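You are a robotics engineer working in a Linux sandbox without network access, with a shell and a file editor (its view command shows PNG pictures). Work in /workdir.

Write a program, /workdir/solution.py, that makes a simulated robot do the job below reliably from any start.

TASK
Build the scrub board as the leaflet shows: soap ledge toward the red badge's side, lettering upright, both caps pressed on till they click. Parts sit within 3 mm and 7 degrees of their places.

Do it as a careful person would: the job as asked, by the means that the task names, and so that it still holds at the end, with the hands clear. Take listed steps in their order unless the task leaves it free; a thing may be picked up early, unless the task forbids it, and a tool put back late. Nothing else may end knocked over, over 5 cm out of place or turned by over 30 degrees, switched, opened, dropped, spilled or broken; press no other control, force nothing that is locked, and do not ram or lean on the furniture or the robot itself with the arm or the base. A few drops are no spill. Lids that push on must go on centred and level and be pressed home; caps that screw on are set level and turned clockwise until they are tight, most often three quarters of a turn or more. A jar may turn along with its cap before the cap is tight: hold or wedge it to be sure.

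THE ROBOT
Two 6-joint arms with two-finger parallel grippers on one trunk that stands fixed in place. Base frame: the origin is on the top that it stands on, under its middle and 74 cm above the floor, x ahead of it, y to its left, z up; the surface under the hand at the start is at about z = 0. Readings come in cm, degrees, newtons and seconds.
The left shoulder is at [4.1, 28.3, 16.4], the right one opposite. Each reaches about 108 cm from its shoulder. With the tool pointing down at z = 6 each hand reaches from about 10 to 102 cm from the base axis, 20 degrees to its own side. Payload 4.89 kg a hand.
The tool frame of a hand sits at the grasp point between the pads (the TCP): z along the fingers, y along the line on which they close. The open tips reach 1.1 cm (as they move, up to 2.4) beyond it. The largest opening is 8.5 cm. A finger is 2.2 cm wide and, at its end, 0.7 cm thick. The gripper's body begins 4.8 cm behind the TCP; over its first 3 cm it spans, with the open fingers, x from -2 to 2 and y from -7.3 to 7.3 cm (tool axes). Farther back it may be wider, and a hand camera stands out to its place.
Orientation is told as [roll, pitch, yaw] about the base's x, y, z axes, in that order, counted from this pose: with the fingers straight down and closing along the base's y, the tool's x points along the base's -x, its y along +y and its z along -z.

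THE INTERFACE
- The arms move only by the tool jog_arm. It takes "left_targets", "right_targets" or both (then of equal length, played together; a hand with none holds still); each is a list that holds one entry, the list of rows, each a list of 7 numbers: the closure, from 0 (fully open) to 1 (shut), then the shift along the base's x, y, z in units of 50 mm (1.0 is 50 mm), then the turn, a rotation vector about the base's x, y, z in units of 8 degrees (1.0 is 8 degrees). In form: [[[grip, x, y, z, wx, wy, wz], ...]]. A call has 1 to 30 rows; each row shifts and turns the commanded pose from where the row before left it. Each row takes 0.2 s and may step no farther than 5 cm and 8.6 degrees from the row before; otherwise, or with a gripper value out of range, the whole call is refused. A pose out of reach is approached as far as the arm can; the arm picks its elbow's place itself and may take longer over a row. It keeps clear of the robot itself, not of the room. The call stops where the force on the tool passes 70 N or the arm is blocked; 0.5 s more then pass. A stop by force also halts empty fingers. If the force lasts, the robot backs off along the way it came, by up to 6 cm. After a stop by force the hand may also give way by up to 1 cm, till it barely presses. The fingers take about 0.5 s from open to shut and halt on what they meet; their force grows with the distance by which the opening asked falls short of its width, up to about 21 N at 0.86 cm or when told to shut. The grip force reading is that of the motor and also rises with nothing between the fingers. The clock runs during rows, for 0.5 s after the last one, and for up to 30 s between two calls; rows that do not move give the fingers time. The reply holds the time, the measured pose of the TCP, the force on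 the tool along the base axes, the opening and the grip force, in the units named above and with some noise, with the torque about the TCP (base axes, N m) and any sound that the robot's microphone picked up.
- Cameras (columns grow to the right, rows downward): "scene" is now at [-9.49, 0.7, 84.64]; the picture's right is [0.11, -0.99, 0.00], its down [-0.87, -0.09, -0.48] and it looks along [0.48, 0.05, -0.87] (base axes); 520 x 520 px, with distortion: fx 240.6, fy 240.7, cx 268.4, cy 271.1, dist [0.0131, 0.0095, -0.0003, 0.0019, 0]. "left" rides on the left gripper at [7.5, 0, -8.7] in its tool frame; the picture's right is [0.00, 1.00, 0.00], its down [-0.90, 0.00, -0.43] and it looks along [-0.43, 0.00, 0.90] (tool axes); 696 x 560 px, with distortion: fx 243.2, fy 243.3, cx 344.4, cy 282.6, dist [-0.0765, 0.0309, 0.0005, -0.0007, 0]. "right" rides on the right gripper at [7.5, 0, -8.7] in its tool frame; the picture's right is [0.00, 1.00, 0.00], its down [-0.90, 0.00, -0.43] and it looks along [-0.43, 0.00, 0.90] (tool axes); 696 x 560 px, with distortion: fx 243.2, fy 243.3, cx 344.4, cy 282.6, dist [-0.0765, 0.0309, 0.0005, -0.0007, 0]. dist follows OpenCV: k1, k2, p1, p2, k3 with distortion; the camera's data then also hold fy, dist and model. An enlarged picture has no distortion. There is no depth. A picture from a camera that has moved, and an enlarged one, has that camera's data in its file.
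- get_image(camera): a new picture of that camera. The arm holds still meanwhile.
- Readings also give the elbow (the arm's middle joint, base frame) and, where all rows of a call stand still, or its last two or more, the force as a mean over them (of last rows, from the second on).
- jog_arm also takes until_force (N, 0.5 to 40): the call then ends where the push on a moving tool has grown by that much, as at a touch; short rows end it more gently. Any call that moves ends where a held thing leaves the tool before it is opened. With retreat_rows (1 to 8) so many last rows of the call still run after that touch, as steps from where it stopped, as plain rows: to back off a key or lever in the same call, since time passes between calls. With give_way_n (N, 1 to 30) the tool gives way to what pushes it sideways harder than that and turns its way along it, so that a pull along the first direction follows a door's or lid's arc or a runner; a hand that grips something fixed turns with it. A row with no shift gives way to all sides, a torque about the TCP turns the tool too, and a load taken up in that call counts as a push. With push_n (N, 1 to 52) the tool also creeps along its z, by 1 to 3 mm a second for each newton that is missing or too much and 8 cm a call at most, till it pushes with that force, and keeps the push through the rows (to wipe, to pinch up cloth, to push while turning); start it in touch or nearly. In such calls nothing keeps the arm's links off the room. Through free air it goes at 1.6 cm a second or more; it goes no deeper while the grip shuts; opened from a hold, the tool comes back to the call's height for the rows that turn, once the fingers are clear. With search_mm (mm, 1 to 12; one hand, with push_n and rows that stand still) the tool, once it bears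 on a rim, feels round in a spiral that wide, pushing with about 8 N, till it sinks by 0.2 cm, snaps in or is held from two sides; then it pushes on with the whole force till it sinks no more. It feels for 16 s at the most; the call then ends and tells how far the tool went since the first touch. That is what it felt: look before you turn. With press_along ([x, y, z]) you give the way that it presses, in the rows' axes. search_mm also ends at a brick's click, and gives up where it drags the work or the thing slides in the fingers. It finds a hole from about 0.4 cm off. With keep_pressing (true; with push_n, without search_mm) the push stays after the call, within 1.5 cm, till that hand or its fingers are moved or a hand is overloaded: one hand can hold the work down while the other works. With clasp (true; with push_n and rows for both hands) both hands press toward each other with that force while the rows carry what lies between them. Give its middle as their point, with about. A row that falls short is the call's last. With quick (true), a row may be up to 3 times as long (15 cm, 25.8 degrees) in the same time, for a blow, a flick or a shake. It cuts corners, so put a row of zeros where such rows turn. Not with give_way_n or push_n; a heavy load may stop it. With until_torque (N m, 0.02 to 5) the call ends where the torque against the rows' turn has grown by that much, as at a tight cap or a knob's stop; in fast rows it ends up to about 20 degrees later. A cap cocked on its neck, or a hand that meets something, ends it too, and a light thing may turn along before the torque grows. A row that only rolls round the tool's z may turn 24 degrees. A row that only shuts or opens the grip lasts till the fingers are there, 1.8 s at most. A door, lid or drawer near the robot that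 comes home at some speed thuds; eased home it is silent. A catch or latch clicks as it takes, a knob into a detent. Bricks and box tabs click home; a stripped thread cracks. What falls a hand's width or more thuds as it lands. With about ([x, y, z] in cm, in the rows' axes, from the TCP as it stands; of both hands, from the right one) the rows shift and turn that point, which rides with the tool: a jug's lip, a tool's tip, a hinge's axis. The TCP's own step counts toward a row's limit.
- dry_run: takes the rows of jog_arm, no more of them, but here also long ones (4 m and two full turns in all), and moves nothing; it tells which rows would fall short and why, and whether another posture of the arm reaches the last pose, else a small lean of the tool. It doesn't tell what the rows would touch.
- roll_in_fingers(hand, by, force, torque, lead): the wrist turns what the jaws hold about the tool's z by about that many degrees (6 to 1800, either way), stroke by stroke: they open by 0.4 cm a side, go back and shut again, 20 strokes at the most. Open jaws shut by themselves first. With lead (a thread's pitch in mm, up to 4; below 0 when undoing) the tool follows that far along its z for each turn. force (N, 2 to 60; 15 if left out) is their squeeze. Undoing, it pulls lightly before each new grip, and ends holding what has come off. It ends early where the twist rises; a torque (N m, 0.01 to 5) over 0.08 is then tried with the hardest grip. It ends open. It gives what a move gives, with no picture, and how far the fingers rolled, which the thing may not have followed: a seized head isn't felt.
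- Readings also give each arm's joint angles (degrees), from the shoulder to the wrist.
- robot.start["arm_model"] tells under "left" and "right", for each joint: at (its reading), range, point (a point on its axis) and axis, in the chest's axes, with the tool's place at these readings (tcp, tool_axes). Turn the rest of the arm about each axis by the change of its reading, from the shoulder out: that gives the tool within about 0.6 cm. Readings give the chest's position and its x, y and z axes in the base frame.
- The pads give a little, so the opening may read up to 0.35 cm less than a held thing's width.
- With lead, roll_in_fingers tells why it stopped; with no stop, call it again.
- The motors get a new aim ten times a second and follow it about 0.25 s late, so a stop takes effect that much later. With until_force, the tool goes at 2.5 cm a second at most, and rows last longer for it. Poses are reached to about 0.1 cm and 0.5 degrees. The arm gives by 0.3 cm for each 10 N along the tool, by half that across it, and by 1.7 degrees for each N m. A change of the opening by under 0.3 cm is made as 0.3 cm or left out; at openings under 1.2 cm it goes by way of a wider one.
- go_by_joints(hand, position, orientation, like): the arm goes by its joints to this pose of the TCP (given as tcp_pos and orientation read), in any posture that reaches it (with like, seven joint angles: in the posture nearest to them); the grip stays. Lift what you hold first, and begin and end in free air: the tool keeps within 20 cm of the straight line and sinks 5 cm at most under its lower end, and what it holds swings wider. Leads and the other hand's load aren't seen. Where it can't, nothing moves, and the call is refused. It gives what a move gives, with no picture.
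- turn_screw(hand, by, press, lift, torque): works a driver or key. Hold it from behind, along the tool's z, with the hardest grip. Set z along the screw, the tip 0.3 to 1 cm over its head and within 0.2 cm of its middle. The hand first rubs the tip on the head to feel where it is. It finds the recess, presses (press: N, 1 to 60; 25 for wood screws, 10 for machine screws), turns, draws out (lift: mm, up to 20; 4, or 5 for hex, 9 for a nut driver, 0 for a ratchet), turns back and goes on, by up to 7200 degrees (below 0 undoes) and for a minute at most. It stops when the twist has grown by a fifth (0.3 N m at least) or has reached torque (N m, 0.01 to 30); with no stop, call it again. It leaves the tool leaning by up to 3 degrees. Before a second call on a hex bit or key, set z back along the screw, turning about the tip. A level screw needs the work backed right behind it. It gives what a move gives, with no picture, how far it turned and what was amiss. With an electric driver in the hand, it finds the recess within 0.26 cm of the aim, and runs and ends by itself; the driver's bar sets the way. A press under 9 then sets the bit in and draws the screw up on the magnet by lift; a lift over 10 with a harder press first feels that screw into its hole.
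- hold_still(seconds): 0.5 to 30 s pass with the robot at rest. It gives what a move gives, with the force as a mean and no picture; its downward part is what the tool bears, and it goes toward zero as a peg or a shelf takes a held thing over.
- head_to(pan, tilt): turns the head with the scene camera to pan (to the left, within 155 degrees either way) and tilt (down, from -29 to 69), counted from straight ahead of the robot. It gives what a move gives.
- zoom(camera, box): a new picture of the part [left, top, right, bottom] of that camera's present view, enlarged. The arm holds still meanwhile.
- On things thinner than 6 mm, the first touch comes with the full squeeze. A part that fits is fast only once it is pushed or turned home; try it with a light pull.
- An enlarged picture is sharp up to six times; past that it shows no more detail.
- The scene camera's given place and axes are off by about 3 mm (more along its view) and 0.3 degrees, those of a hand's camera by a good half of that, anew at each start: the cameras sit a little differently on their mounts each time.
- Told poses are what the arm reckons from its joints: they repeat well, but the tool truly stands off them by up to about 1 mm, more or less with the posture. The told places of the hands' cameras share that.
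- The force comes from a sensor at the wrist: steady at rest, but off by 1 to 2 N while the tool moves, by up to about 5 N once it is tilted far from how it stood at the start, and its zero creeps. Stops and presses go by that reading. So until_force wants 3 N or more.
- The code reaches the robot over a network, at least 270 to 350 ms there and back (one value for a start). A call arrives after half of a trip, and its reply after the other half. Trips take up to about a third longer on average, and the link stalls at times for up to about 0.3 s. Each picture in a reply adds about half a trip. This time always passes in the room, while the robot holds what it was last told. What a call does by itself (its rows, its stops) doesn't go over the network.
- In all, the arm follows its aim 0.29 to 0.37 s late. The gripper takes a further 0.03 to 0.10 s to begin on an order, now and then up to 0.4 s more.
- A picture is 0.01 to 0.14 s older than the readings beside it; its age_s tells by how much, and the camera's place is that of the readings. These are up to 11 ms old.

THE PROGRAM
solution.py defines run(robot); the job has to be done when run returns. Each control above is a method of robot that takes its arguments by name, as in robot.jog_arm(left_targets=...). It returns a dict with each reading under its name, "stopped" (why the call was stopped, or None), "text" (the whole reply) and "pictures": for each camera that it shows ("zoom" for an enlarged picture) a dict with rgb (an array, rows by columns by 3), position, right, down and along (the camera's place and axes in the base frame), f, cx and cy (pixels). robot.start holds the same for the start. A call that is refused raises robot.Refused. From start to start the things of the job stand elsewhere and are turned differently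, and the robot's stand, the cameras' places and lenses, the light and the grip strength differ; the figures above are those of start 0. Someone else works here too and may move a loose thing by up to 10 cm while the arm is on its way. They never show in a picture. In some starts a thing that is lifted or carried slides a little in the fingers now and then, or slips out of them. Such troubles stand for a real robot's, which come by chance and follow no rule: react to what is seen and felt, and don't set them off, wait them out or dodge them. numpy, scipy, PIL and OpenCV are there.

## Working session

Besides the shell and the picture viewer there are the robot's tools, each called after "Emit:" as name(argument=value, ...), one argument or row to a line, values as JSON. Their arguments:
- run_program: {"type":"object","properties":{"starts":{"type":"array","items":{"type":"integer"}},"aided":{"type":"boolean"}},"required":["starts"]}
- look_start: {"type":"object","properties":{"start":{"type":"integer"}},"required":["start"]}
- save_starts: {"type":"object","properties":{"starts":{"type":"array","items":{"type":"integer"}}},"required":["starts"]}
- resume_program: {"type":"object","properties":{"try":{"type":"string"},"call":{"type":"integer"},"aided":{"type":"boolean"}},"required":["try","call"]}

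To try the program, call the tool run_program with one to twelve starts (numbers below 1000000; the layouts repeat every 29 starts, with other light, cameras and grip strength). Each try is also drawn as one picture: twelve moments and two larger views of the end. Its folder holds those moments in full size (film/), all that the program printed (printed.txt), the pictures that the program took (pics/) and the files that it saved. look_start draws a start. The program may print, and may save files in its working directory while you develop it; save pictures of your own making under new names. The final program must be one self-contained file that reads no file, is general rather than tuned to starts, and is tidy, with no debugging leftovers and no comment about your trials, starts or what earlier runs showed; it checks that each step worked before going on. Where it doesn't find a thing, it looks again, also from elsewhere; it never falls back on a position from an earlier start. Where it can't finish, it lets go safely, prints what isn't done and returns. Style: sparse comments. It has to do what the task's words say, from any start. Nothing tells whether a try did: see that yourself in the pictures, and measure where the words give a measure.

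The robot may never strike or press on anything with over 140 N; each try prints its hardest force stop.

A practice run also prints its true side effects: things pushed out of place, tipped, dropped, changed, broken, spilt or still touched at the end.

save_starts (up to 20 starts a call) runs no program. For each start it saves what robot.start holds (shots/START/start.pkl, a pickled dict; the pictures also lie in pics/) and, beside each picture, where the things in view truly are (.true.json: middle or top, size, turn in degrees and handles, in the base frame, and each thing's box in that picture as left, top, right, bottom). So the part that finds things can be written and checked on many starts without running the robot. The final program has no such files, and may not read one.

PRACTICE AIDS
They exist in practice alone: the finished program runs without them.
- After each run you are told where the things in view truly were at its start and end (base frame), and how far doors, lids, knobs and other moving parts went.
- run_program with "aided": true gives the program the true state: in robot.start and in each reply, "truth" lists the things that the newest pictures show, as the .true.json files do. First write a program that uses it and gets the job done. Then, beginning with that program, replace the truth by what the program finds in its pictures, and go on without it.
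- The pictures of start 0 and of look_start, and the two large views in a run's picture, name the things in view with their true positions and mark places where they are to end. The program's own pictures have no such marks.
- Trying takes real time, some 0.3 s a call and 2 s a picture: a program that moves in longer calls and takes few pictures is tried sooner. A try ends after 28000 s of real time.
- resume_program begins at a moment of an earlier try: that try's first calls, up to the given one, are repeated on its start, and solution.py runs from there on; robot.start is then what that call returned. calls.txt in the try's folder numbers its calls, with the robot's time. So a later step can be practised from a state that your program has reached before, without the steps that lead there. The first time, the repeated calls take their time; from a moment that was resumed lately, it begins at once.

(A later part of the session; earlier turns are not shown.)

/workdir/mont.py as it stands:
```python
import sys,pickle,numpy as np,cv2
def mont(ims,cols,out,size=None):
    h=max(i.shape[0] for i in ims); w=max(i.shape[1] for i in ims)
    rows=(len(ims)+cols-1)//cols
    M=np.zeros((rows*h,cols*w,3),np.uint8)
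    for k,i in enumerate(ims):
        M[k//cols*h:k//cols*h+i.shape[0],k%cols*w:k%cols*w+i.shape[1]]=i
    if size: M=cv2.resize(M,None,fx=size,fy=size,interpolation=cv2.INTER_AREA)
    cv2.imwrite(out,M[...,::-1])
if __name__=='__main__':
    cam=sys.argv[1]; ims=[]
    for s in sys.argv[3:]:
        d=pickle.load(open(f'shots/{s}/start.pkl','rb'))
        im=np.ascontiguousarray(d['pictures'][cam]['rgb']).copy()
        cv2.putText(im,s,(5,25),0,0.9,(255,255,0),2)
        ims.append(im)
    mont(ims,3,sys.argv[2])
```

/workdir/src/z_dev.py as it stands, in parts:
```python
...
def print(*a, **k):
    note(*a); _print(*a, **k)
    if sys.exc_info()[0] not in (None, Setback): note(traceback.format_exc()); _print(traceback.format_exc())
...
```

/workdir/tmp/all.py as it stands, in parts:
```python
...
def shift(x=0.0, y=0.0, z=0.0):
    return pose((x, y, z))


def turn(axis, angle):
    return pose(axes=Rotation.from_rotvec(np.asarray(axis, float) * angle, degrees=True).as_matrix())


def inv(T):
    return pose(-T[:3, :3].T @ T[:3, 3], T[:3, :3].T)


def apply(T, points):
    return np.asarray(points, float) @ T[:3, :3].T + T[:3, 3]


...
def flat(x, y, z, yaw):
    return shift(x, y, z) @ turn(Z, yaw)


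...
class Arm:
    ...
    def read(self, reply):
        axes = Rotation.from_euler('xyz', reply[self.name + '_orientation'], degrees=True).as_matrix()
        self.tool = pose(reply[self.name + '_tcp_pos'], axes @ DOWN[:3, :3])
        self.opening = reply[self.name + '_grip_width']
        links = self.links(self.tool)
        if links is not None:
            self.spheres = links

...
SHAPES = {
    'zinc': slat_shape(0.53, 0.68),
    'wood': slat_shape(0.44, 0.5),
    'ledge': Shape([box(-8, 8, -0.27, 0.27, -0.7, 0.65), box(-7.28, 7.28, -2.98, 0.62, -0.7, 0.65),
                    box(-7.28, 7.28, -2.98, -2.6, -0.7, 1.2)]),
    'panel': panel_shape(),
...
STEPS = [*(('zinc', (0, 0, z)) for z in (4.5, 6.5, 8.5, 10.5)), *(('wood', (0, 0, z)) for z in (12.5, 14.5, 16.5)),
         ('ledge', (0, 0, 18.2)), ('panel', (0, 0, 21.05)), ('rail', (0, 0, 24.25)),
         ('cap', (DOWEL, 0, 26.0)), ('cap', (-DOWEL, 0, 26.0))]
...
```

Emit:
run_program(
  starts=[1024,1025,1026,1027,1028,1029,1030,1031,1032,1033,1034,1035],
)

```text
start 1024: the program ran to its end; ended at 1188 s after 480 calls; force stops 0; side effects: none; picture: runs/035_start1024/film.png
truly, at the start (base frame, cm): scrub board frame middle [35.2, 5.9, 14.0], turned -86.0 degrees; zinc slat middle [17.7, 27.1, 1.6], turned -117.0 degrees; zinc slat middle [31.5, -16.6, 1.9], turned -86.0 degrees; zinc slat middle [33.8, 28.1, 1.9], turned -86.0 degrees; zinc slat middle [25.9, -16.9, 1.9], turned -86.0 degrees; wooden slat middle [28.4, 27.7, 1.9], turned -86.0 degrees; wooden slat middle [37.1, -16.2, 1.9], turned -86.0 degrees; wooden slat middle [39.2, 28.4, 1.9], turned -86.0 degrees; soap ledge middle [45.0, -15.7, 1.9], turned -86.0 degrees; head panel middle [44.8, 28.8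, 3.1], turned -86.0 degrees; crown rail middle [17.5, 1.5, 1.3], turned -124.0 degrees; dowel cap middle [45.4, 8.7, 2.0], turned -11.0 degrees; dowel cap middle [51.7, -6.0, 1.1], turned 76.0 degrees
truly, at the end (base frame, cm): scrub board frame middle [35.2, 5.9, 14.0], turned -86.0 degrees; zinc slat middle [35.2, 5.9, 11.5], turned 94.0 degrees; zinc slat middle [35.2, 5.9, 7.5], turned -86.0 degrees; zinc slat middle [35.2, 5.9, 5.5], turned -86.0 degrees; zinc slat middle [35.3, 6.0, 9.5], turned -86.0 degrees; wooden slat middle [35.2, 5.9, 15.5], turned -86.0 degrees; wooden slat middle [35.2, 5.9, 13.5], turned -86.0 degrees; soap ledge middle [34.1, 5.8, 19.4], turned -86.0 degrees; head panel middle [35.2, 5.9, 22.1], turned -86.0 degrees; crown rail middle [35.2, 5.9, 25.2], turned 94.0 degrees; dowel cap middle [35.8, -3.2, 27.0], turned -37.0 degrees; dowel cap middle [34.6, 15.1, 27.0], turned -103.0 degrees; folded orange t-shirt middle [35.1, 64.0, 3.1], turned -89.0 degrees; scrub board leaflet middle [64.4, -24.4, 13.3], turned -89.0 degrees; black peg middle [60.7, 59.0, 0.8], turned -82.0 degrees
Step 9: no panel can be picked up.
The scrub board is built.

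start 1025: the program ran to its end; ended at 1277 s after 521 calls; force stops 0; side effects: none; picture: runs/035_start1025/film.png
truly, at the start (base frame, cm): scrub board frame middle [32.0, 7.3, 14.0], turned -89.0 degrees; zinc slat middle [21.2, 33.4, 1.9], turned -85.0 degrees; zinc slat middle [27.0, -14.9, 1.9], turned -89.0 degrees; zinc slat middle [31.5, 36.8, 1.9], turned 96.0 degrees; zinc slat middle [21.4, -15.0, 1.9], turned -89.0 degrees; wooden slat middle [26.4, 29.5, 1.9], turned -89.0 degrees; wooden slat middle [32.6, -14.9, 1.9], turned -89.0 degrees; wooden slat middle [37.2, 29.6, 1.9], turned -89.0 degrees; soap ledge middle [40.6, -14.8, 1.9], turned -89.0 degrees; head panel middle [42.8, 29.6, 3.1], turned -89.0 degrees; crown rail middle [17.9, 6.1, 1.5], turned -82.0 degrees; dowel cap middle [49.2, 18.3, 1.1], turned -31.0 degrees; dowel cap middle [42.1, 10.4, 2.0], turned -53.0 degrees; scrubber parts board middle [32.0, 7.3, 0.9], turned -89.0 degrees; scrub board leaflet middle [58.7, -22.6, 13.3], turned -92.0 degrees; filter board middle [55.0, 3.0, 68.5], turned -90.0 degrees
truly, at the end (base frame, cm): scrub board frame middle [32.0, 7.3, 14.0], turned -89.0 degrees; zinc slat middle [32.0, 7.4, 11.5], turned -90.0 degrees; zinc slat middle [32.0, 7.2, 7.5], turned -89.0 degrees; zinc slat middle [32.0, 7.2, 9.5], turned 90.0 degrees; zinc slat middle [32.0, 7.3, 5.5], turned -90.0 degrees; wooden slat middle [32.0, 7.3, 15.5], turned -89.0 degrees; wooden slat middle [32.0, 7.4, 13.5], turned -90.0 degrees; wooden slat middle [32.0, 7.3, 17.5], turned 91.0 degrees; soap ledge middle [30.9, 7.3, 19.4], turned -89.0 degrees; head panel middle [32.0, 7.2, 22.1], turned 91.0 degrees; crown rail middle [32.1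, 7.3, 25.2], turned 91.0 degrees; dowel cap middle [31.9, 16.5, 27.0], turned -109.0 degrees; dowel cap middle [32.1, -1.8, 27.0], turned -54.0 degrees; folded orange t-shirt middle [30.1, 69.0, 3.1], turned -89.0 degrees; scrub board leaflet middle [58.7, -22.6, 13.3], turned -92.0 degrees; folded orange t-shirt middle [31.1, 69.4, 1.0], turned -91.0 degrees
Step 4: the zinc slipped out.
Step 12: the cap slipped out.
The scrub board is built.

start 1026: the program ran to its end; ended at 1198 s after 506 calls; force stops 0; side effects: none; picture: runs/035_start1026/film.png
truly, at the start (base frame, cm): scrub board frame middle [37.7, 3.1, 14.0], turned -89.0 degrees; zinc slat middle [19.8, 22.0, 1.6], turned -38.0 degrees; zinc slat middle [32.9, -19.3, 1.9], turned -89.0 degrees; zinc slat middle [37.2, 31.1, 1.9], turned -87.0 degrees; zinc slat middle [27.3, -19.4, 1.9], turned -89.0 degrees; wooden slat middle [31.8, 32.3, 1.9], turned -94.0 degrees; wooden slat middle [38.5, -19.1, 1.9], turned -89.0 degrees; wooden slat middle [42.6, 25.4, 1.9], turned -89.0 degrees; soap ledge middle [46.5, -19.0, 1.9], turned -89.0 degrees; head panel middle [48.2, 23.1, 3.1], turned -89.0 degrees; crown rail middle [20.5, 0.2, 1.3], turned -133.0 degrees; dowel cap middle [32.0, 5.9, 2.0], turned -89.0 degrees; dowel cap middle [49.6, 9.9, 2.0], turned -38.0 degrees; scrub board leaflet middle [63.9, -24.2, 13.3], turned -90.0 degrees; filter board middle [60.0, -2.0, 68.5], turned -90.0 degrees; scrubber parts board middle [37.7, 3.1, 0.9], turned -89.0 degrees
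truly, at the end (base frame, cm): scrub board frame middle [37.7, 3.0, 14.0], turned -89.0 degrees; zinc slat middle [37.6, 3.0, 11.5], turned -89.0 degrees; zinc slat middle [37.6, 3.0, 7.5], turned -89.0 degrees; zinc slat middle [37.7, 3.1, 9.5], turned 91.0 degrees; zinc slat middle [37.6, 3.1, 5.5], turned -89.0 degrees; wooden slat middle [37.6, 3.0, 15.5], turned 91.0 degrees; wooden slat middle [37.6, 3.1, 13.5], turned -89.0 degrees; wooden slat middle [37.6, 3.0, 17.5], turned -89.0 degrees; soap ledge middle [36.5, 3.1, 19.4], turned -89.0 degrees; head panel middle [37.6, 3.0, 22.1], turned -89.0 degrees; crown rail middle [37.6, 3.1, 25.2], turned -89.0 degrees; dowel cap middle [37.4, 12.2, 27.0], turned -90.0 degrees; dowel cap middle [37.9, -6.1, 27.0], turned -53.0 degrees; folded orange t-shirt middle [35.1, 64.0, 3.1], turned -89.0 degrees; folded orange t-shirt middle [36.1, 64.4, 1.0], turned -91.0 degrees; scrub board leaflet middle [63.9, -24.2, 13.3], turned -90.0 degrees
Step 1: the zinc slipped out.
Step 8: the ledge is no longer where it was.
Step 8: the ledge slipped out.
The scrub board is built.

start 1027: the program ran to its end; ended at 1862 s after 744 calls; force stops 0; side effects: none; picture: runs/035_start1027/film.png
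truly, at the start (base frame, cm): scrub board frame middle [36.2, 4.3, 14.0], turned -91.0 degrees; zinc slat middle [17.0, 30.4, 1.5], turned -157.0 degrees; zinc slat middle [30.7, -17.8, 1.9], turned -91.0 degrees; zinc slat middle [36.5, 26.5, 1.9], turned -91.0 degrees; zinc slat middle [25.1, -17.8, 1.9], turned -91.0 degrees; wooden slat middle [33.2, 24.8, 1.9], turned 85.0 degrees; wooden slat middle [36.3, -17.9, 1.9], turned -91.0 degrees; wooden slat middle [41.9, 26.4, 1.9], turned -91.0 degrees; soap ledge middle [44.3, -18.0, 1.9], turned -91.0 degrees; head panel middle [47.5, 26.3, 3.1], turned -91.0 degrees; crown rail middle [17.1, 1.5, 1.3], turned -177.0 degrees; dowel cap middle [51.0, -15.8, 1.1], turned 97.0 degrees; dowel cap middle [30.6, 1.4, 2.0], turned -91.0 degrees; scrub board leaflet middle [63.9, -31.4, 13.3], turned -93.0 degrees; filter board middle [60.0, -2.0, 68.5], turned -90.0 degrees; scrubber parts board middle [36.2, 4.3, 0.9], turned -91.0 degrees
truly, at the end (base frame, cm): scrub board frame middle [36.2, 4.3, 14.0], turned -91.0 degrees; zinc slat middle [36.2, 4.2, 11.5], turned 89.0 degrees; zinc slat middle [36.2, 4.4, 7.5], turned -91.0 degrees; zinc slat middle [36.2, 4.3, 9.5], turned -91.0 degrees; zinc slat middle [36.2, 4.4, 5.5], turned -90.0 degrees; wooden slat middle [36.2, 4.2, 15.5], turned 89.0 degrees; wooden slat middle [36.2, 4.2, 13.5], turned -91.0 degrees; wooden slat middle [36.2, 4.3, 17.5], turned -91.0 degrees; soap ledge middle [35.0, 4.3, 19.4], turned -91.0 degrees; head panel middle [36.2, 4.2, 22.1], turned -91.0 degrees; crown rail middle [36.2, 4.3, 25.2], turned -91.0 degrees; dowel cap middle [36.3, 13.4, 27.0], turned 70.0 degrees; dowel cap middle [36.1, -4.9, 27.0], turned -91.0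 degrees; folded orange t-shirt middle [35.1, 64.0, 3.1], turned -89.0 degrees; scrub board leaflet middle [63.9, -31.4, 13.3], turned -93.0 degrees; folded orange t-shirt middle [36.1, 64.4, 1.0], turned -91.0 degrees
Step 2: the grip on the zinc failed.
Step 2: the zinc slipped out.
Step 10: the frame is no longer where it was.
Step 12: the cap slipped out.
Step 12: the cap slipped out.
The scrub board is built.

start 1028: the program ran to its end; ended at 1068 s after 419 calls; force stops 0; side effects: none; picture: runs/035_start1028/film.png
truly, at the start (base frame, cm): scrub board frame middle [37.1, 8.0, 14.0], turned -90.0 degrees; zinc slat middle [19.9, 24.4, 1.6], turned 3.0 degrees; zinc slat middle [31.9, -14.2, 1.9], turned -90.0 degrees; zinc slat middle [37.1, 30.2, 1.9], turned -90.0 degrees; zinc slat middle [26.3, -14.2, 1.9], turned -90.0 degrees; wooden slat middle [31.7, 30.2, 1.9], turned -90.0 degrees; wooden slat middle [37.5, -14.2, 1.9], turned -90.0 degrees; wooden slat middle [44.2, 31.3, 1.9], turned -92.0 degrees; soap ledge middle [45.4, -14.2, 1.9], turned -90.0 degrees; head panel middle [55.0, 10.1, 1.0], turned 108.0 degrees; crown rail middle [17.2, 5.1, 0.7], turned -105.0 degrees; dowel cap middle [31.5, 11.0, 2.0], turned -90.0 degrees; dowel cap middle [51.7, -5.6, 1.1], turned -85.0 degrees; scrub board leaflet middle [63.6, -23.0, 13.3], turned -90.0 degrees; scrubber parts board middle [37.1, 8.0, 0.9], turned -90.0 degrees
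truly, at the end (base frame, cm): scrub board frame middle [37.1, 8.0, 14.0], turned -90.0 degrees; zinc slat middle [37.1, 8.1, 11.5], turned -90.0 degrees; zinc slat middle [37.1, 8.1, 5.5], turned -90.0 degrees; zinc slat middle [37.2, 7.9, 7.5], turned 90.0 degrees; zinc slat middle [37.1, 8.0, 9.5], turned -90.0 degrees; wooden slat middle [37.1, 8.0, 15.5], turned 90.0 degrees; wooden slat middle [37.1, 8.0, 17.5], turned -90.0 degrees; wooden slat middle [37.1, 8.0, 13.5], turned 90.0 degrees; soap ledge middle [35.9, 8.0, 19.4], turned -90.0 degrees; head panel middle [37.1, 8.0, 22.1], turned -90.0 degrees; crown rail middle [37.1, 7.9, 25.2], turned -90.0 degrees; dowel cap middle [37.1, 17.1, 27.0], turned -93.0 degrees; dowel cap middle [37.1, -1.2, 27.0], turned 80.0 degrees; folded orange t-shirt middle [35.1, 69.0, 3.1], turned -89.0 degrees; scrub board leaflet middle [63.6, -23.0, 13.3], turned -90.0 degrees; black peg middle [60.7, 64.0, 0.8], turned -82.0 degrees
The scrub board is built.

start 1029: the program ran to its end; ended at 1103 s after 445 calls; force stops 0; side effects: none; picture: runs/035_start1029/film.png
truly, at the start (base frame, cm): scrub board frame middle [50.9, 15.7, 13.6], turned -176.0 degrees; zinc slat middle [16.6, 28.9, 1.0], turned -65.0 degrees; zinc slat middle [32.9, -9.1, 1.9], turned -89.0 degrees; zinc slat middle [37.8, 42.7, 1.9], turned 92.0 degrees; zinc slat middle [27.3, -9.2, 1.9], turned -89.0 degrees; wooden slat middle [31.9, 37.1, 1.9], turned -110.0 degrees; wooden slat middle [38.5, -9.0, 1.9], turned -89.0 degrees; wooden slat middle [43.3, 39.1, 1.9], turned -102.0 degrees; soap ledge middle [46.4, -8.9, 1.9], turned -89.0 degrees; head panel middle [48.5, 35.6, 3.1], turned -89.0 degrees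; crown rail middle [16.1, 8.9, 0.7], turned 64.0 degrees; dowel cap middle [34.8, 15.2, 2.0], turned -176.0 degrees; dowel cap middle [43.5, 27.6, 2.0], turned 101.0 degrees; scrubber parts board middle [37.8, 13.2, 0.9], turned -89.0 degrees; folded orange t-shirt middle [35.1, 74.0, 3.1], turned -89.0 degrees; scrub board leaflet middle [63.2, -17.2, 13.3], turned -91.0 degrees
truly, at the end (base frame, cm): scrub board frame middle [50.9, 15.7, 13.6], turned -176.0 degrees; zinc slat middle [50.9, 15.7, 11.1], turned 4.0 degrees; zinc slat middle [50.7, 15.7, 7.1], turned -176.0 degrees; zinc slat middle [50.7, 15.7, 9.1], turned -176.0 degrees; zinc slat middle [50.6, 15.7, 5.1], turned -176.0 degrees; wooden slat middle [51.0, 15.8, 15.1], turned -176.0 degrees; wooden slat middle [51.0, 15.7, 13.1], turned -176.0 degrees; wooden slat middle [51.1, 15.7, 17.0], turned -176.0 degrees; soap ledge middle [51.1, 17.0, 19.0], turned -176.0 degrees; head panel middle [51.4, 15.7, 21.6], turned -176.0 degrees; crown rail middle [51.5, 15.7, 24.8], turned -176.0 degrees; dowel cap middle [60.7, 16.4, 26.1], turned -172.0 degrees; dowel cap middle [42.5, 15.1, 27.0], turned 75.0 degrees; folded orange t-shirt middle [35.1, 74.0, 3.1], turned -89.0 degrees; folded orange t-shirt middle [36.1, 74.4, 1.0], turned -91.0 degrees; scrub board leaflet middle [63.2, -17.2, 13.3], turned -91.0 degrees
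Step 5: the grip on the wood failed.
The scrub board is built.

start 1030: the program ran to its end; ended at 1090 s after 455 calls; force stops 0; side effects: none; picture: runs/035_start1030/film.png
truly, at the start (base frame, cm): scrub board frame middle [47.7, 5.7, 13.6], turned -163.0 degrees; zinc slat middle [16.9, 28.9, 1.0], turned 118.0 degrees; zinc slat middle [31.9, -19.2, 1.9], turned -90.0 degrees; zinc slat middle [37.1, 25.2, 1.9], turned -90.0 degrees; zinc slat middle [26.3, -19.2, 1.9], turned -90.0 degrees; wooden slat middle [31.2, 27.8, 1.9], turned 84.0 degrees; wooden slat middle [37.5, -19.2, 1.9], turned -90.0 degrees; wooden slat middle [42.5, 25.2, 1.9], turned -90.0 degrees; soap ledge middle [45.4, -19.2, 1.9], turned -90.0 degrees; head panel middle [48.1, 25.2, 3.1], turned -90.0 degrees; crown rail middle [17.6, -6.6, 0.7], turned 75.0 degrees; dowel cap middle [31.5, 6.0, 2.0], turned -90.0 degrees; dowel cap middle [30.1, -3.3, 2.0], turned -180.0 degrees; scrub board leaflet middle [63.4, -30.2, 13.3], turned -94.0 degrees; scrubber parts board middle [37.1, 3.0, 0.9], turned -90.0 degrees
truly, at the end (base frame, cm): scrub board frame middle [47.6, 5.7, 13.6], turned -163.0 degrees; zinc slat middle [47.6, 5.6, 11.1], turned -163.0 degrees; zinc slat middle [47.4, 5.6, 9.1], turned -163.0 degrees; zinc slat middle [47.3, 5.6, 5.1], turned 17.0 degrees; zinc slat middle [47.3, 5.6, 7.1], turned -163.0 degrees; wooden slat middle [47.7, 5.7, 15.1], turned 17.0 degrees; wooden slat middle [47.7, 5.6, 13.1], turned -163.0 degrees; wooden slat middle [47.8, 5.7, 17.0], turned 17.0 degrees; soap ledge middle [47.5, 6.8, 19.0], turned -163.0 degrees; head panel middle [48.1, 5.8, 21.6], turned 17.0 degrees; crown rail middle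 [48.2, 5.9, 24.8], turned 17.0 degrees; dowel cap middle [57.0, 8.5, 26.1], turned -74.0 degrees; dowel cap middle [39.5, 3.2, 27.0], turned -178.0 degrees; folded orange t-shirt middle [35.1, 64.0, 3.1], turned -89.0 degrees; folded orange t-shirt middle [36.1, 64.4, 1.0], turned -91.0 degrees; scrub board leaflet middle [63.4, -30.2, 13.3], turned -94.0 degrees
Step 7: the wood is not seen well in the hand.
The scrub board is built.

start 1031: the program ran to its end; ended at 1058 s after 441 calls; force stops 0; side effects: none; picture: runs/035_start1031/film.png
truly, at the start (base frame, cm): scrub board frame middle [37.5, 2.9, 14.0], turned -90.0 degrees; zinc slat middle [17.2, 18.7, 1.0], turned 85.0 degrees; zinc slat middle [32.4, -19.3, 1.9], turned -90.0 degrees; zinc slat middle [37.2, 28.8, 1.9], turned 106.0 degrees; zinc slat middle [26.8, -19.3, 1.9], turned -90.0 degrees; wooden slat middle [31.9, 25.1, 1.9], turned -90.0 degrees; wooden slat middle [38.0, -19.3, 1.9], turned -90.0 degrees; wooden slat middle [42.7, 25.2, 1.9], turned -90.0 degrees; soap ledge middle [45.9, -19.2, 1.9], turned -90.0 degrees; head panel middle [53.6, 27.7, 1.2], turned -128.0 degrees; crown rail middle [15.7, -2.5, 0.7], turned 104.0 degrees; dowel cap middle [50.7, -0.8, 2.0], turned -64.0 degrees; dowel cap middle [31.9, -0.1, 2.0], turned -90.0 degrees; scrubber parts board middle [37.5, 2.9, 0.9], turned -90.0 degrees; filter board middle [60.0, -2.0, 68.5], turned -90.0 degrees; scrub board leaflet middle [64.2, -30.0, 13.3], turned -90.0 degrees
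truly, at the end (base frame, cm): scrub board frame middle [37.5, 2.9, 14.0], turned -90.0 degrees; zinc slat middle [37.5, 2.9, 7.5], turned 90.0 degrees; zinc slat middle [37.4, 3.0, 9.5], turned 90.0 degrees; zinc slat middle [37.5, 2.9, 5.5], turned 90.0 degrees; zinc slat middle [37.4, 3.0, 11.5], turned 90.0 degrees; wooden slat middle [37.4, 3.0, 13.5], turned -90.0 degrees; wooden slat middle [37.5, 3.0, 17.5], turned -90.0 degrees; wooden slat middle [37.5, 2.9, 15.5], turned -90.0 degrees; soap ledge middle [36.3, 3.0, 19.4], turned -90.0 degrees; head panel middle [37.4, 3.0, 22.1], turned -90.0 degrees; crown rail middle [37.5, 3.0, 25.2], turned -90.0 degrees; dowel cap middle [37.5, -6.2, 27.0], turned -65.0 degrees; dowel cap middle [37.4, 12.1, 27.0], turned -29.0 degrees; scrub board leaflet middle [64.2, -30.0, 13.3], turned -90.0 degrees
Step 1: the grip on the zinc failed.
The scrub board is built.

start 1032: the program ran to its end; ended at 1416 s after 560 calls; force stops 0; side effects: none; picture: runs/035_start1032/film.png
truly, at the start (base frame, cm): scrub board frame middle [37.1, 3.0, 14.0], turned -90.0 degrees; zinc slat middle [25.3, 32.5, 1.9], turned 89.0 degrees; zinc slat middle [31.9, -19.2, 1.9], turned -90.0 degrees; zinc slat middle [37.2, 31.0, 1.9], turned 104.0 degrees; zinc slat middle [26.3, -19.2, 1.9], turned -90.0 degrees; wooden slat middle [31.2, 30.7, 1.9], turned -79.0 degrees; wooden slat middle [37.5, -19.2, 1.9], turned -90.0 degrees; wooden slat middle [42.5, 25.2, 1.9], turned -90.0 degrees; soap ledge middle [45.4, -19.2, 1.9], turned -90.0 degrees; head panel middle [48.1, 25.2, 3.1], turned -90.0 degrees; crown rail middle [24.6, 2.2, 1.6], turned -89.0 degrees; dowel cap middle [48.9, 1.6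, 2.0], turned 49.0 degrees; dowel cap middle [31.5, 0.0, 2.0], turned -90.0 degrees; scrap tray middle [60.0, 20.5, 70.4], turned -90.0 degrees; filter board middle [60.0, -2.0, 68.5], turned -90.0 degrees; filter head middle [60.0, -2.0, 77.2], turned -90.0 degrees
truly, at the end (base frame, cm): scrub board frame middle [37.1, 3.0, 14.0], turned -90.0 degrees; zinc slat middle [37.1, 3.0, 9.5], turned 90.0 degrees; zinc slat middle [37.1, 3.0, 7.5], turned -90.0 degrees; zinc slat middle [37.1, 3.0, 5.5], turned -90.0 degrees; zinc slat middle [37.1, 3.0, 11.5], turned 90.0 degrees; wooden slat middle [37.0, 3.0, 15.5], turned -90.0 degrees; wooden slat middle [37.2, 3.0, 13.5], turned -90.0 degrees; wooden slat middle [37.1, 3.0, 17.5], turned -90.0 degrees; soap ledge middle [36.0, 3.0, 19.4], turned -90.0 degrees; head panel middle [37.1, 3.0, 22.1], turned -90.0 degrees; crown rail middle [37.0, 2.9, 25.2], turned -90.0 degrees; dowel cap middle [37.1, -6.2, 27.0], turned 49.0 degrees; dowel cap middle [37.1, 12.1, 27.0], turned -91.0 degrees; folded orange t-shirt middle [35.1, 64.0, 3.1], turned -89.0 degrees; folded orange t-shirt middle [36.1, 64.4, 1.0], turned -91.0 degrees; scrub board leaflet middle [63.0, -26.6, 13.3], turned -88.0 degrees
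Step 3: the grip on the zinc failed.
Step 8: the ledge slipped out.
Step 8: the ledge slipped out.
The scrub board is built.

start 1033: the program ran to its end; ended at 1022 s after 408 calls; force stops 0; side effects: none; picture: runs/035_start1033/film.png
truly, at the start (base frame, cm): scrub board frame middle [32.1, 8.0, 14.0], turned -90.0 degrees; zinc slat middle [21.3, 30.2, 1.9], turned -90.0 degrees; zinc slat middle [26.9, -14.2, 1.9], turned -90.0 degrees; zinc slat middle [32.1, 30.2, 1.9], turned -90.0 degrees; zinc slat middle [21.3, -14.2, 1.9], turned -90.0 degrees; wooden slat middle [27.2, 37.3, 1.9], turned 78.0 degrees; wooden slat middle [32.5, -14.2, 1.9], turned -90.0 degrees; wooden slat middle [47.2, 13.8, 1.0], turned 87.0 degrees; soap ledge middle [40.4, -14.2, 1.9], turned -90.0 degrees; head panel middle [43.1, 30.2, 3.1], turned -90.0 degrees; crown rail middle [19.5, 6.0, 1.6], turned -100.0 degrees; dowel cap middle [26.5, 11.0, 2.0], turned -90.0 degrees; dowel cap middle [26.5, 5.0, 2.0], turned -90.0 degrees; scrub board leaflet middle [59.9, -26.6, 13.3], turned -90.0 degrees; scrubber parts board middle [32.1, 8.0, 0.9], turned -90.0 degrees; scrap tray middle [55.0, 25.5, 70.4], turned -90.0 degrees
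truly, at the end (base frame, cm): scrub board frame middle [32.1, 8.0, 14.0], turned -90.0 degrees; zinc slat middle [32.1, 7.9, 9.5], turned -90.0 degrees; zinc slat middle [32.1, 8.1, 7.5], turned -90.0 degrees; zinc slat middle [32.1, 8.0, 11.5], turned 90.0 degrees; zinc slat middle [32.1, 8.0, 5.5], turned -90.0 degrees; wooden slat middle [32.1, 8.0, 17.5], turned 90.0 degrees; wooden slat middle [32.1, 8.0, 13.5], turned -90.0 degrees; wooden slat middle [32.1, 7.9, 15.5], turned 90.0 degrees; soap ledge middle [30.9, 8.0, 19.4], turned -90.0 degrees; head panel middle [32.1, 8.0, 22.1], turned 90.0 degrees; crown rail middle [32.1, 7.9, 25.2], turned -90.0 degrees; dowel cap middle [32.1, 17.2, 27.0], turned -91.0 degrees; dowel cap middle [32.1, -1.1, 27.0], turned -91.0 degrees; scrub board leaflet middle [59.9, -26.6, 13.3], turned -90.0 degrees; folded orange t-shirt middle [30.1, 69.0, 3.1], turned -89.0 degrees; folded orange t-shirt middle [31.1, 69.4, 1.0], turned -91.0 degrees
Step 3: the zinc is no longer where it was.
The scrub board is built.

start 1034: the program ran to its end; ended at 905 s after 367 calls; force stops 0; side effects: none; picture: runs/035_start1034/film.png
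truly, at the start (base frame, cm): scrub board frame middle [37.1, 3.0, 14.0], turned -90.0 degrees; zinc slat middle [19.0, 21.7, 1.6], turned 9.0 degrees; zinc slat middle [31.9, -19.2, 1.9], turned -90.0 degrees; zinc slat middle [37.1, 25.2, 1.9], turned -90.0 degrees; zinc slat middle [26.3, -19.2, 1.9], turned -90.0 degrees; wooden slat middle [31.7, 25.2, 1.9], turned -90.0 degrees; wooden slat middle [37.5, -19.2, 1.9], turned -90.0 degrees; wooden slat middle [40.0, 30.0, 1.9], turned 92.0 degrees; soap ledge middle [45.4, -19.2, 1.9], turned -90.0 degrees; head panel middle [52.0, 20.0, 2.9], turned 46.0 degrees; crown rail middle [22.4, 1.3, 1.4], turned 81.0 degrees; dowel cap middle [50.2, -0.6, 2.0], turned 85.0 degrees; dowel cap middle [31.5, 0.0, 2.0], turned -90.0 degrees; scrubber parts board middle [37.1, 3.0, 0.9], turned -90.0 degrees; filter board middle [60.0, -2.0, 68.5], turned -90.0 degrees; scrub board leaflet middle [62.2, -27.1, 13.3], turned -90.0 degrees
truly, at the end (base frame, cm): scrub board frame middle [37.1, 3.0, 14.0], turned -90.0 degrees; zinc slat middle [37.1, 3.0, 9.5], turned -90.0 degrees; zinc slat middle [37.1, 3.1, 7.5], turned -90.0 degrees; zinc slat middle [37.1, 3.0, 11.5], turned -90.0 degrees; zinc slat middle [37.1, 3.0, 5.5], turned -90.0 degrees; wooden slat middle [37.0, 3.0, 13.5], turned -90.0 degrees; wooden slat middle [37.1, 3.0, 17.5], turned -90.0 degrees; wooden slat middle [37.0, 3.0, 15.5], turned -90.0 degrees; soap ledge middle [35.9, 3.1, 19.4], turned -90.0 degrees; head panel middle [37.1, 3.0, 22.1], turned -90.0 degrees; crown rail middle [37.1, 3.0, 25.2], turned 90.0 degrees; dowel cap middle [37.1, -6.1, 27.0], turned 88.0 degrees; dowel cap middle [37.1, 12.2, 27.0], turned -91.0 degrees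; folded orange t-shirt middle [35.1, 64.0, 3.1], turned -89.0 degrees; folded orange t-shirt middle [36.1, 64.4, 1.0], turned -91.0 degrees; scrub board leaflet middle [62.2, -27.1, 13.3], turned -90.0 degrees
The scrub board is built.

start 1035: the program ran to its end; ended at 1210 s after 489 calls; force stops 0; side effects: none; picture: runs/035_start1035/film.png
truly, at the start (base frame, cm): scrub board frame middle [25.5, 2.3, 14.0], turned -88.0 degrees; zinc slat middle [9.5, 26.5, 1.7], turned 39.0 degrees; zinc slat middle [21.0, -20.0, 1.9], turned -88.0 degrees; zinc slat middle [24.7, 34.0, 1.9], turned 93.0 degrees; zinc slat middle [15.4, -20.2, 1.9], turned -88.0 degrees; wooden slat middle [26.6, -19.9, 1.9], turned -88.0 degrees; wooden slat middle [30.2, 24.7, 1.9], turned -88.0 degrees; soap ledge middle [34.5, -19.6, 1.9], turned -88.0 degrees; head panel middle [42.6, 17.9, 0.6], turned -99.0 degrees; crown rail middle [14.5, 2.0, 1.6], turned -88.0 degrees; dowel cap middle [42.6, -14.8, 1.2], turned -148.0 degrees; dowel cap middle [36.5, 3.3, 2.0], turned -90.0 degrees; scrub board leaflet middle [53.8, -28.4, 13.3], turned -88.0 degrees; black peg middle [50.7, 59.0, 0.8], turned -82.0 degrees; teal peg middle [50.7, 65.5, 0.8], turned -96.0 degrees; scrubber parts board middle [25.5, 2.3, 0.9], turned -88.0 degrees
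truly, at the end (base frame, cm): scrub board frame middle [25.5, 2.3, 14.0], turned -88.0 degrees; zinc slat middle [25.5, 2.4, 11.5], turned 92.0 degrees; zinc slat middle [25.6, 2.3, 5.5], turned -88.0 degrees; zinc slat middle [25.5, 2.3, 9.5], turned 91.0 degrees; zinc slat middle [25.5, 2.4, 7.5], turned -88.0 degrees; wooden slat middle [25.5, 2.3, 17.5], turned -88.0 degrees; wooden slat middle [25.5, 2.3, 15.5], turned -88.0 degrees; wooden slat middle [25.5, 2.3, 13.5], turned -89.0 degrees; soap ledge middle [24.4, 2.3, 19.4], turned -88.0 degrees; head panel middle [25.5, 2.4, 22.1], turned 92.0 degrees; crown rail middle [25.5, 2.3, 25.2], turned 91.0 degrees; dowel cap middle [25.2, 11.5, 27.0], turned 109.0 degrees; dowel cap middle [25.8, -6.8, 27.0], turned -101.0 degrees; scrub board leaflet middle [53.8, -28.4, 13.3], turned -88.0 degrees; black peg middle [50.7, 59.0, 0.8], turned -82.0 degrees; folded orange t-shirt middle [25.1, 64.0, 3.1], turned -89.0 degrees
Step 11: the grip on the cap failed.
The scrub board is built.
```

```bash
cd /workdir && cmp solution.py tmp/final_2.py && echo same && ls runs | tail -13 && python3 dev/faces.py 035 && cp tmp/a.png tmp/faces035.png
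```

```text
same
034_start1014
035_start1024
035_start1025
035_start1026
035_start1027
035_start1028
035_start1029
035_start1030
035_start1031
035_start1032
035_start1033
035_start1034
035_start1035
```

View /workdir/tmp/faces035.png

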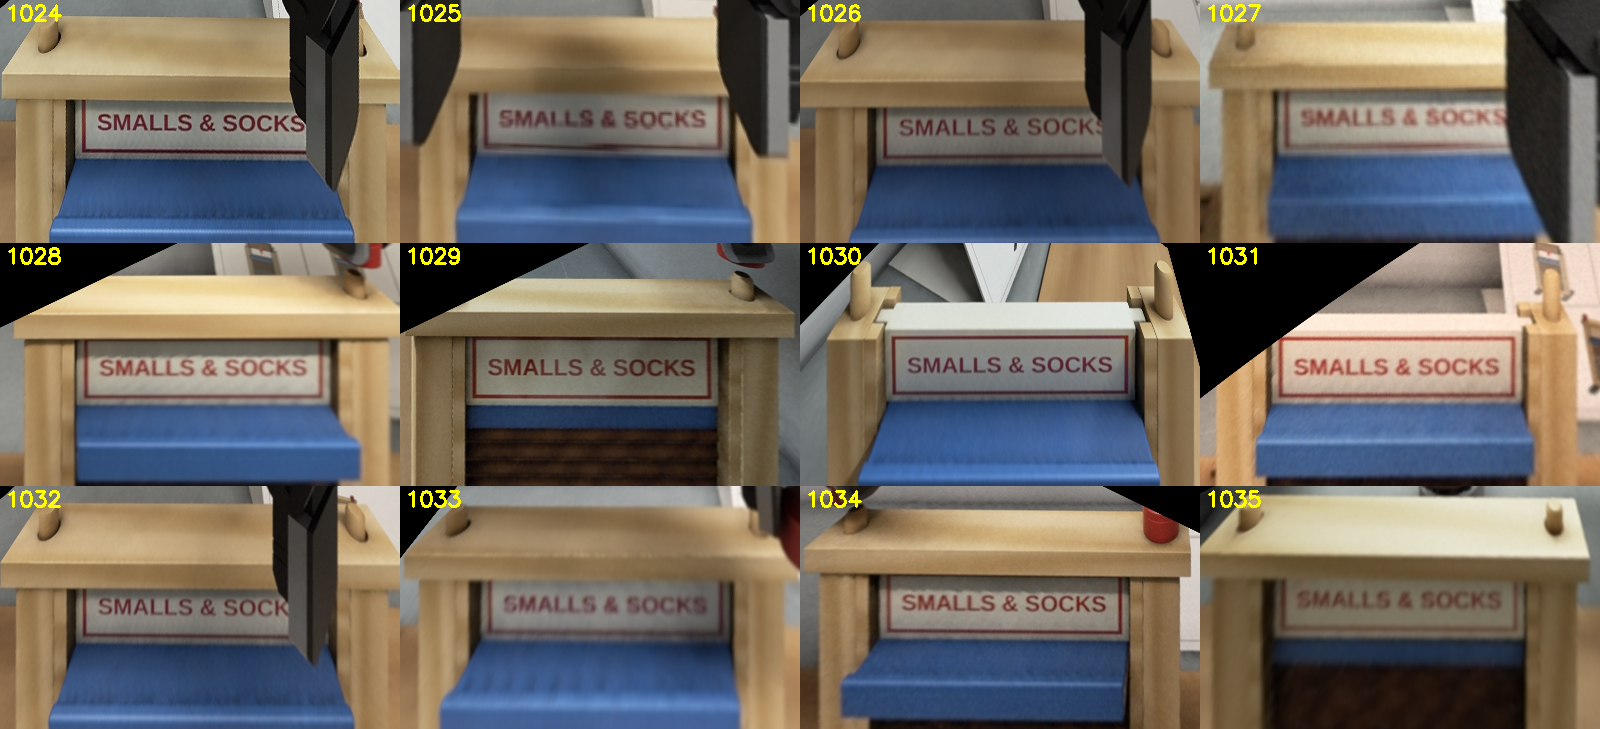

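```bash
cd /workdir && ls runs/035_start1024 && ls runs/035_start1024/film | tail -5 && cat runs/035_start1024/printed.txt && tail -12 runs/035_start1024/calls.txt | cut -c1-260
```

```text
calls.txt
film
film.png
pics
printed.txt
solution.py
07_523s.png
08_651s.png
09_806s.png
10_1120s.png
11_1188s.png
Step 9: no panel can be picked up.
The scrub board is built.
469 1162.7 s jog_arm
470 1164.1 s jog_arm
471 1166.6 s jog_arm
472 1168.9 s jog_arm
473 1169.2 s zoom
474 1171.7 s jog_arm
475 1173.3 s jog_arm
476 1174.7 s jog_arm
477 1177.5 s jog_arm
478 1180.1 s jog_arm
479 1181.9 s jog_arm
480 1188.1 s jog_arm
```

View /workdir/runs/035_start1024/film.png

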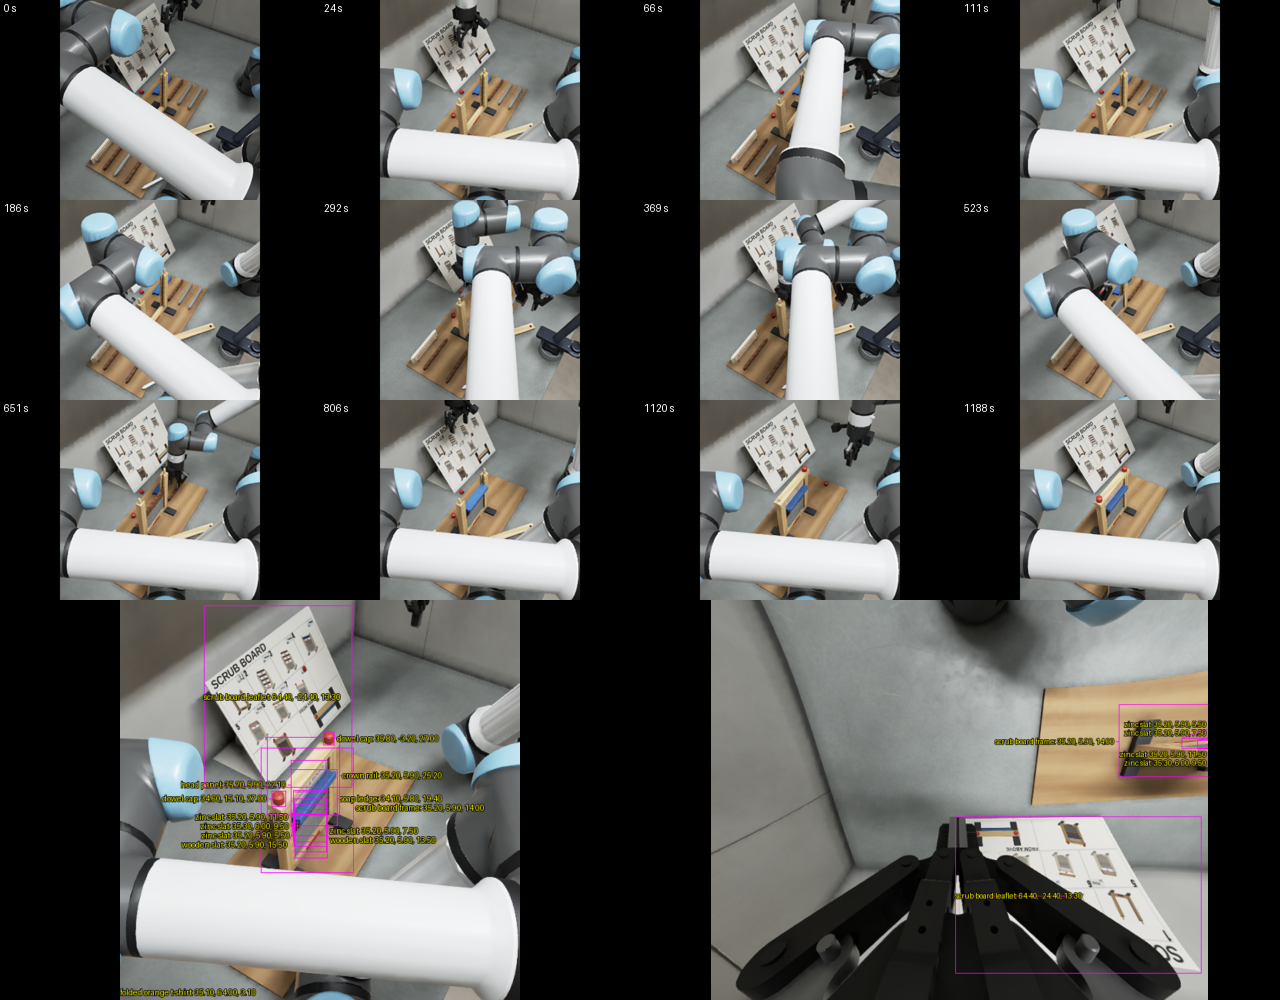

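```bash
cd /workdir && cat > tmp/m35.py <<'E'
import numpy as np
R={
1024:((35.2,5.9,14.0,-86),[(35.2,5.9,5.5,-86),(35.2,5.9,7.5,-86),(35.3,6.0,9.5,-86),(35.2,5.9,11.5,94),(35.2,5.9,13.5,-86),(35.2,5.9,15.5,-86),None,(34.1,5.8,19.4,-86),(35.2,5.9,22.1,-86),(35.2,5.9,25.2,94),(35.8,-3.2,27.0),(34.6,15.1,27.0)]),
1025:((32.0,7.3,14.0,-89),[(32.0,7.3,5.5,-90),(32.0,7.2,7.5,-89),(32.0,7.2,9.5,90),(32.0,7.4,11.5,-90),(32.0,7.4,13.5,-90),(32.0,7.3,15.5,-89),(32.0,7.3,17.5,91),(30.9,7.3,19.4,-89),(32.0,7.2,22.1,91),(32.1,7.3,25.2,91),(32.1,-1.8,27.0),(31.9,16.5,27.0)]),
1026:((37.7,3.0,14.0,-89),[(37.6,3.1,5.5,-89),(37.6,3.0,7.5,-89),(37.7,3.1,9.5,91),(37.6,3.0,11.5,-89),(37.6,3.1,13.5,-89),(37.6,3.0,15.5,91),(37.6,3.0,17.5,-89),(36.5,3.1,19.4,-89),(37.6,3.0,22.1,-89),(37.6,3.1,25.2,-89),(37.9,-6.1,27.0),(37.4,12.2,27.0)]),
1027:((36.2,4.3,14.0,-91),[(36.2,4.4,5.5,-90),(36.2,4.4,7.5,-91),(36.2,4.3,9.5,-91),(36.2,4.2,11.5,89),(36.2,4.2,13.5,-91),(36.2,4.2,15.5,89),(36.2,4.3,17.5,-91),(35.0,4.3,19.4,-91),(36.2,4.2,22.1,-91),(36.2,4.3,25.2,-91),(36.1,-4.9,27.0),(36.3,13.4,27.0)]),
1028:((37.1,8.0,14.0,-90),[(37.1,8.1,5.5,-90),(37.2,7.9,7.5,90),(37.1,8.0,9.5,-90),(37.1,8.1,11.5,-90),(37.1,8.0,13.5,90),(37.1,8.0,15.5,90),(37.1,8.0,17.5,-90),(35.9,8.0,19.4,-90),(37.1,8.0,22.1,-90),(37.1,7.9,25.2,-90),(37.1,-1.2,27.0),(37.1,17.1,27.0)]),
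1029:((50.9,15.7,13.6,-176),[(50.6,15.7,5.1,-176),(50.7,15.7,7.1,-176),(50.7,15.7,9.1,-176),(50.9,15.7,11.1,4),(51.0,15.7,13.1,-176),(51.0,15.8,15.1,-176),(51.1,15.7,17.0,-176),(51.1,17.0,19.0,-176),(51.4,15.7,21.6,-176),(51.5,15.7,24.8,-176),(42.5,15.1,27.0),(60.7,16.4,26.1)]),
1030:((47.6,5.7,13.6,-163),[(47.3,5.6,5.1,17),(47.3,5.6,7.1,-163),(47.4,5.6,9.1,-163),(47.6,5.6,11.1,-163),(47.7,5.6,13.1,-163),(47.7,5.7,15.1,17),(47.8,5.7,17.0,17),(47.5,6.8,19.0,-163),(48.1,5.8,21.6,17),(48.2,5.9,24.8,17),(39.5,3.2,27.0),(57.0,8.5,26.1)]),
1031:((37.5,2.9,14.0,-90),[(37.5,2.9,5.5,90),(37.5,2.9,7.5,90),(37.4,3.0,9.5,90),(37.4,3.0,11.5,90),(37.4,3.0,13.5,-90),(37.5,2.9,15.5,-90),(37.5,3.0,17.5,-90),(36.3,3.0,19.4,-90),(37.4,3.0,22.1,-90),(37.5,3.0,25.2,-90),(37.5,-6.2,27.0),(37.4,12.1,27.0)]),
1032:((37.1,3.0,14.0,-90),[(37.1,3.0,5.5,-90),(37.1,3.0,7.5,-90),(37.1,3.0,9.5,90),(37.1,3.0,11.5,90),(37.2,3.0,13.5,-90),(37.0,3.0,15.5,-90),(37.1,3.0,17.5,-90),(36.0,3.0,19.4,-90),(37.1,3.0,22.1,-90),(37.0,2.9,25.2,-90),(37.1,-6.2,27.0),(37.1,12.1,27.0)]),
1033:((32.1,8.0,14.0,-90),[(32.1,8.0,5.5,-90),(32.1,8.1,7.5,-90),(32.1,7.9,9.5,-90),(32.1,8.0,11.5,90),(32.1,8.0,13.5,-90),(32.1,7.9,15.5,90),(32.1,8.0,17.5,90),(30.9,8.0,19.4,-90),(32.1,8.0,22.1,90),(32.1,7.9,25.2,-90),(32.1,-1.1,27.0),(32.1,17.2,27.0)]),
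1034:((37.1,3.0,14.0,-90),[(37.1,3.0,5.5,-90),(37.1,3.1,7.5,-90),(37.1,3.0,9.5,-90),(37.1,3.0,11.5,-90),(37.0,3.0,13.5,-90),(37.0,3.0,15.5,-90),(37.1,3.0,17.5,-90),(35.9,3.1,19.4,-90),(37.1,3.0,22.1,-90),(37.1,3.0,25.2,90),(37.1,-6.1,27.0),(37.1,12.2,27.0)]),
1035:((25.5,2.3,14.0,-88),[(25.6,2.3,5.5,-88),(25.5,2.4,7.5,-88),(25.5,2.3,9.5,91),(25.5,2.4,11.5,92),(25.5,2.3,13.5,-89),(25.5,2.3,15.5,-88),(25.5,2.3,17.5,-88),(24.4,2.3,19.4,-88),(25.5,2.4,22.1,92),(25.5,2.3,25.2,91),(25.8,-6.8,27.0),(25.2,11.5,27.0)]),
}
exec(open('/workdir/dev/v.py').read())
seats=[np.array(s,float) for k,s in STEPS]; seats[7]=seats[7]+SHAPES['ledge'].bounds.mean(0)
for s,(f,ps) in R.items():
    tilt=np.degrees(np.arcsin(0.9/17.6)) if f[2]<13.8 else 0
    F=flat(*f)@turn(Y,-tilt)@shift(z=-13.1)
    if tilt: F=flat(f[0],f[1],0.45,f[3])@turn(Y,-tilt); F=shift(*(np.array(f[:3])-apply(F,[0,0,13.1])))@F
    d=[np.linalg.norm(apply(inv(F),p[:3])-c) for p,c in zip(ps,seats) if p]
    a=[abs((p[3]-f[3]+90)%180-90) for p in ps if p and len(p)>3]
    print(s,'max off %.2f cm'%max(d),'max turn',max(a),'ledge y in frame %.2f'%apply(inv(F),ps[7][:3])[1], 'ledge turn', ps[7][3]-f[3])
E
python3 tmp/m35.py; cat runs/035_start10*/printed.txt | grep -c slipped; grep -l slipped runs/035_start10*/printed.txt; cat runs/035_start10*/printed.txt | sed 's/Step [0-9]*: //' | sort | uniq -c
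```

```text
1024 max off 0.17 cm max turn 0 ledge y in frame -1.10 ledge turn 0
1025 max off 0.18 cm max turn 1 ledge y in frame -1.10 ledge turn 0
1026 max off 0.18 cm max turn 0 ledge y in frame -1.20 ledge turn 0
1027 max off 0.18 cm max turn 1 ledge y in frame -1.20 ledge turn 0
1028 max off 0.17 cm max turn 0 ledge y in frame -1.20 ledge turn 0
1029 max off 0.17 cm max turn 0 ledge y in frame -1.28 ledge turn 0
1030 max off 0.19 cm max turn 0 ledge y in frame -1.08 ledge turn 0
1031 max off 0.21 cm max turn 0 ledge y in frame -1.20 ledge turn 0
1032 max off 0.15 cm max turn 0 ledge y in frame -1.10 ledge turn 0
1033 max off 0.15 cm max turn 0 ledge y in frame -1.20 ledge turn 0
1034 max off 0.15 cm max turn 0 ledge y in frame -1.20 ledge turn 0
1035 max off 0.18 cm max turn 1 ledge y in frame -1.10 ledge turn 0
9
runs/035_start1025/printed.txt
runs/035_start1026/printed.txt
runs/035_start1027/printed.txt
runs/035_start1032/printed.txt
     12 The scrub board is built.
      1 no panel can be picked up.
      3 the cap slipped out.
      1 the frame is no longer where it was.
      1 the grip on the cap failed.
      1 the grip on the wood failed.
      3 the grip on the zinc failed.
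      1 the ledge is no longer where it was.
      3 the ledge slipped out.
      1 the wood is not seen well in the hand.
      1 the zinc is no longer where it was.
      3 the zinc slipped out.
```

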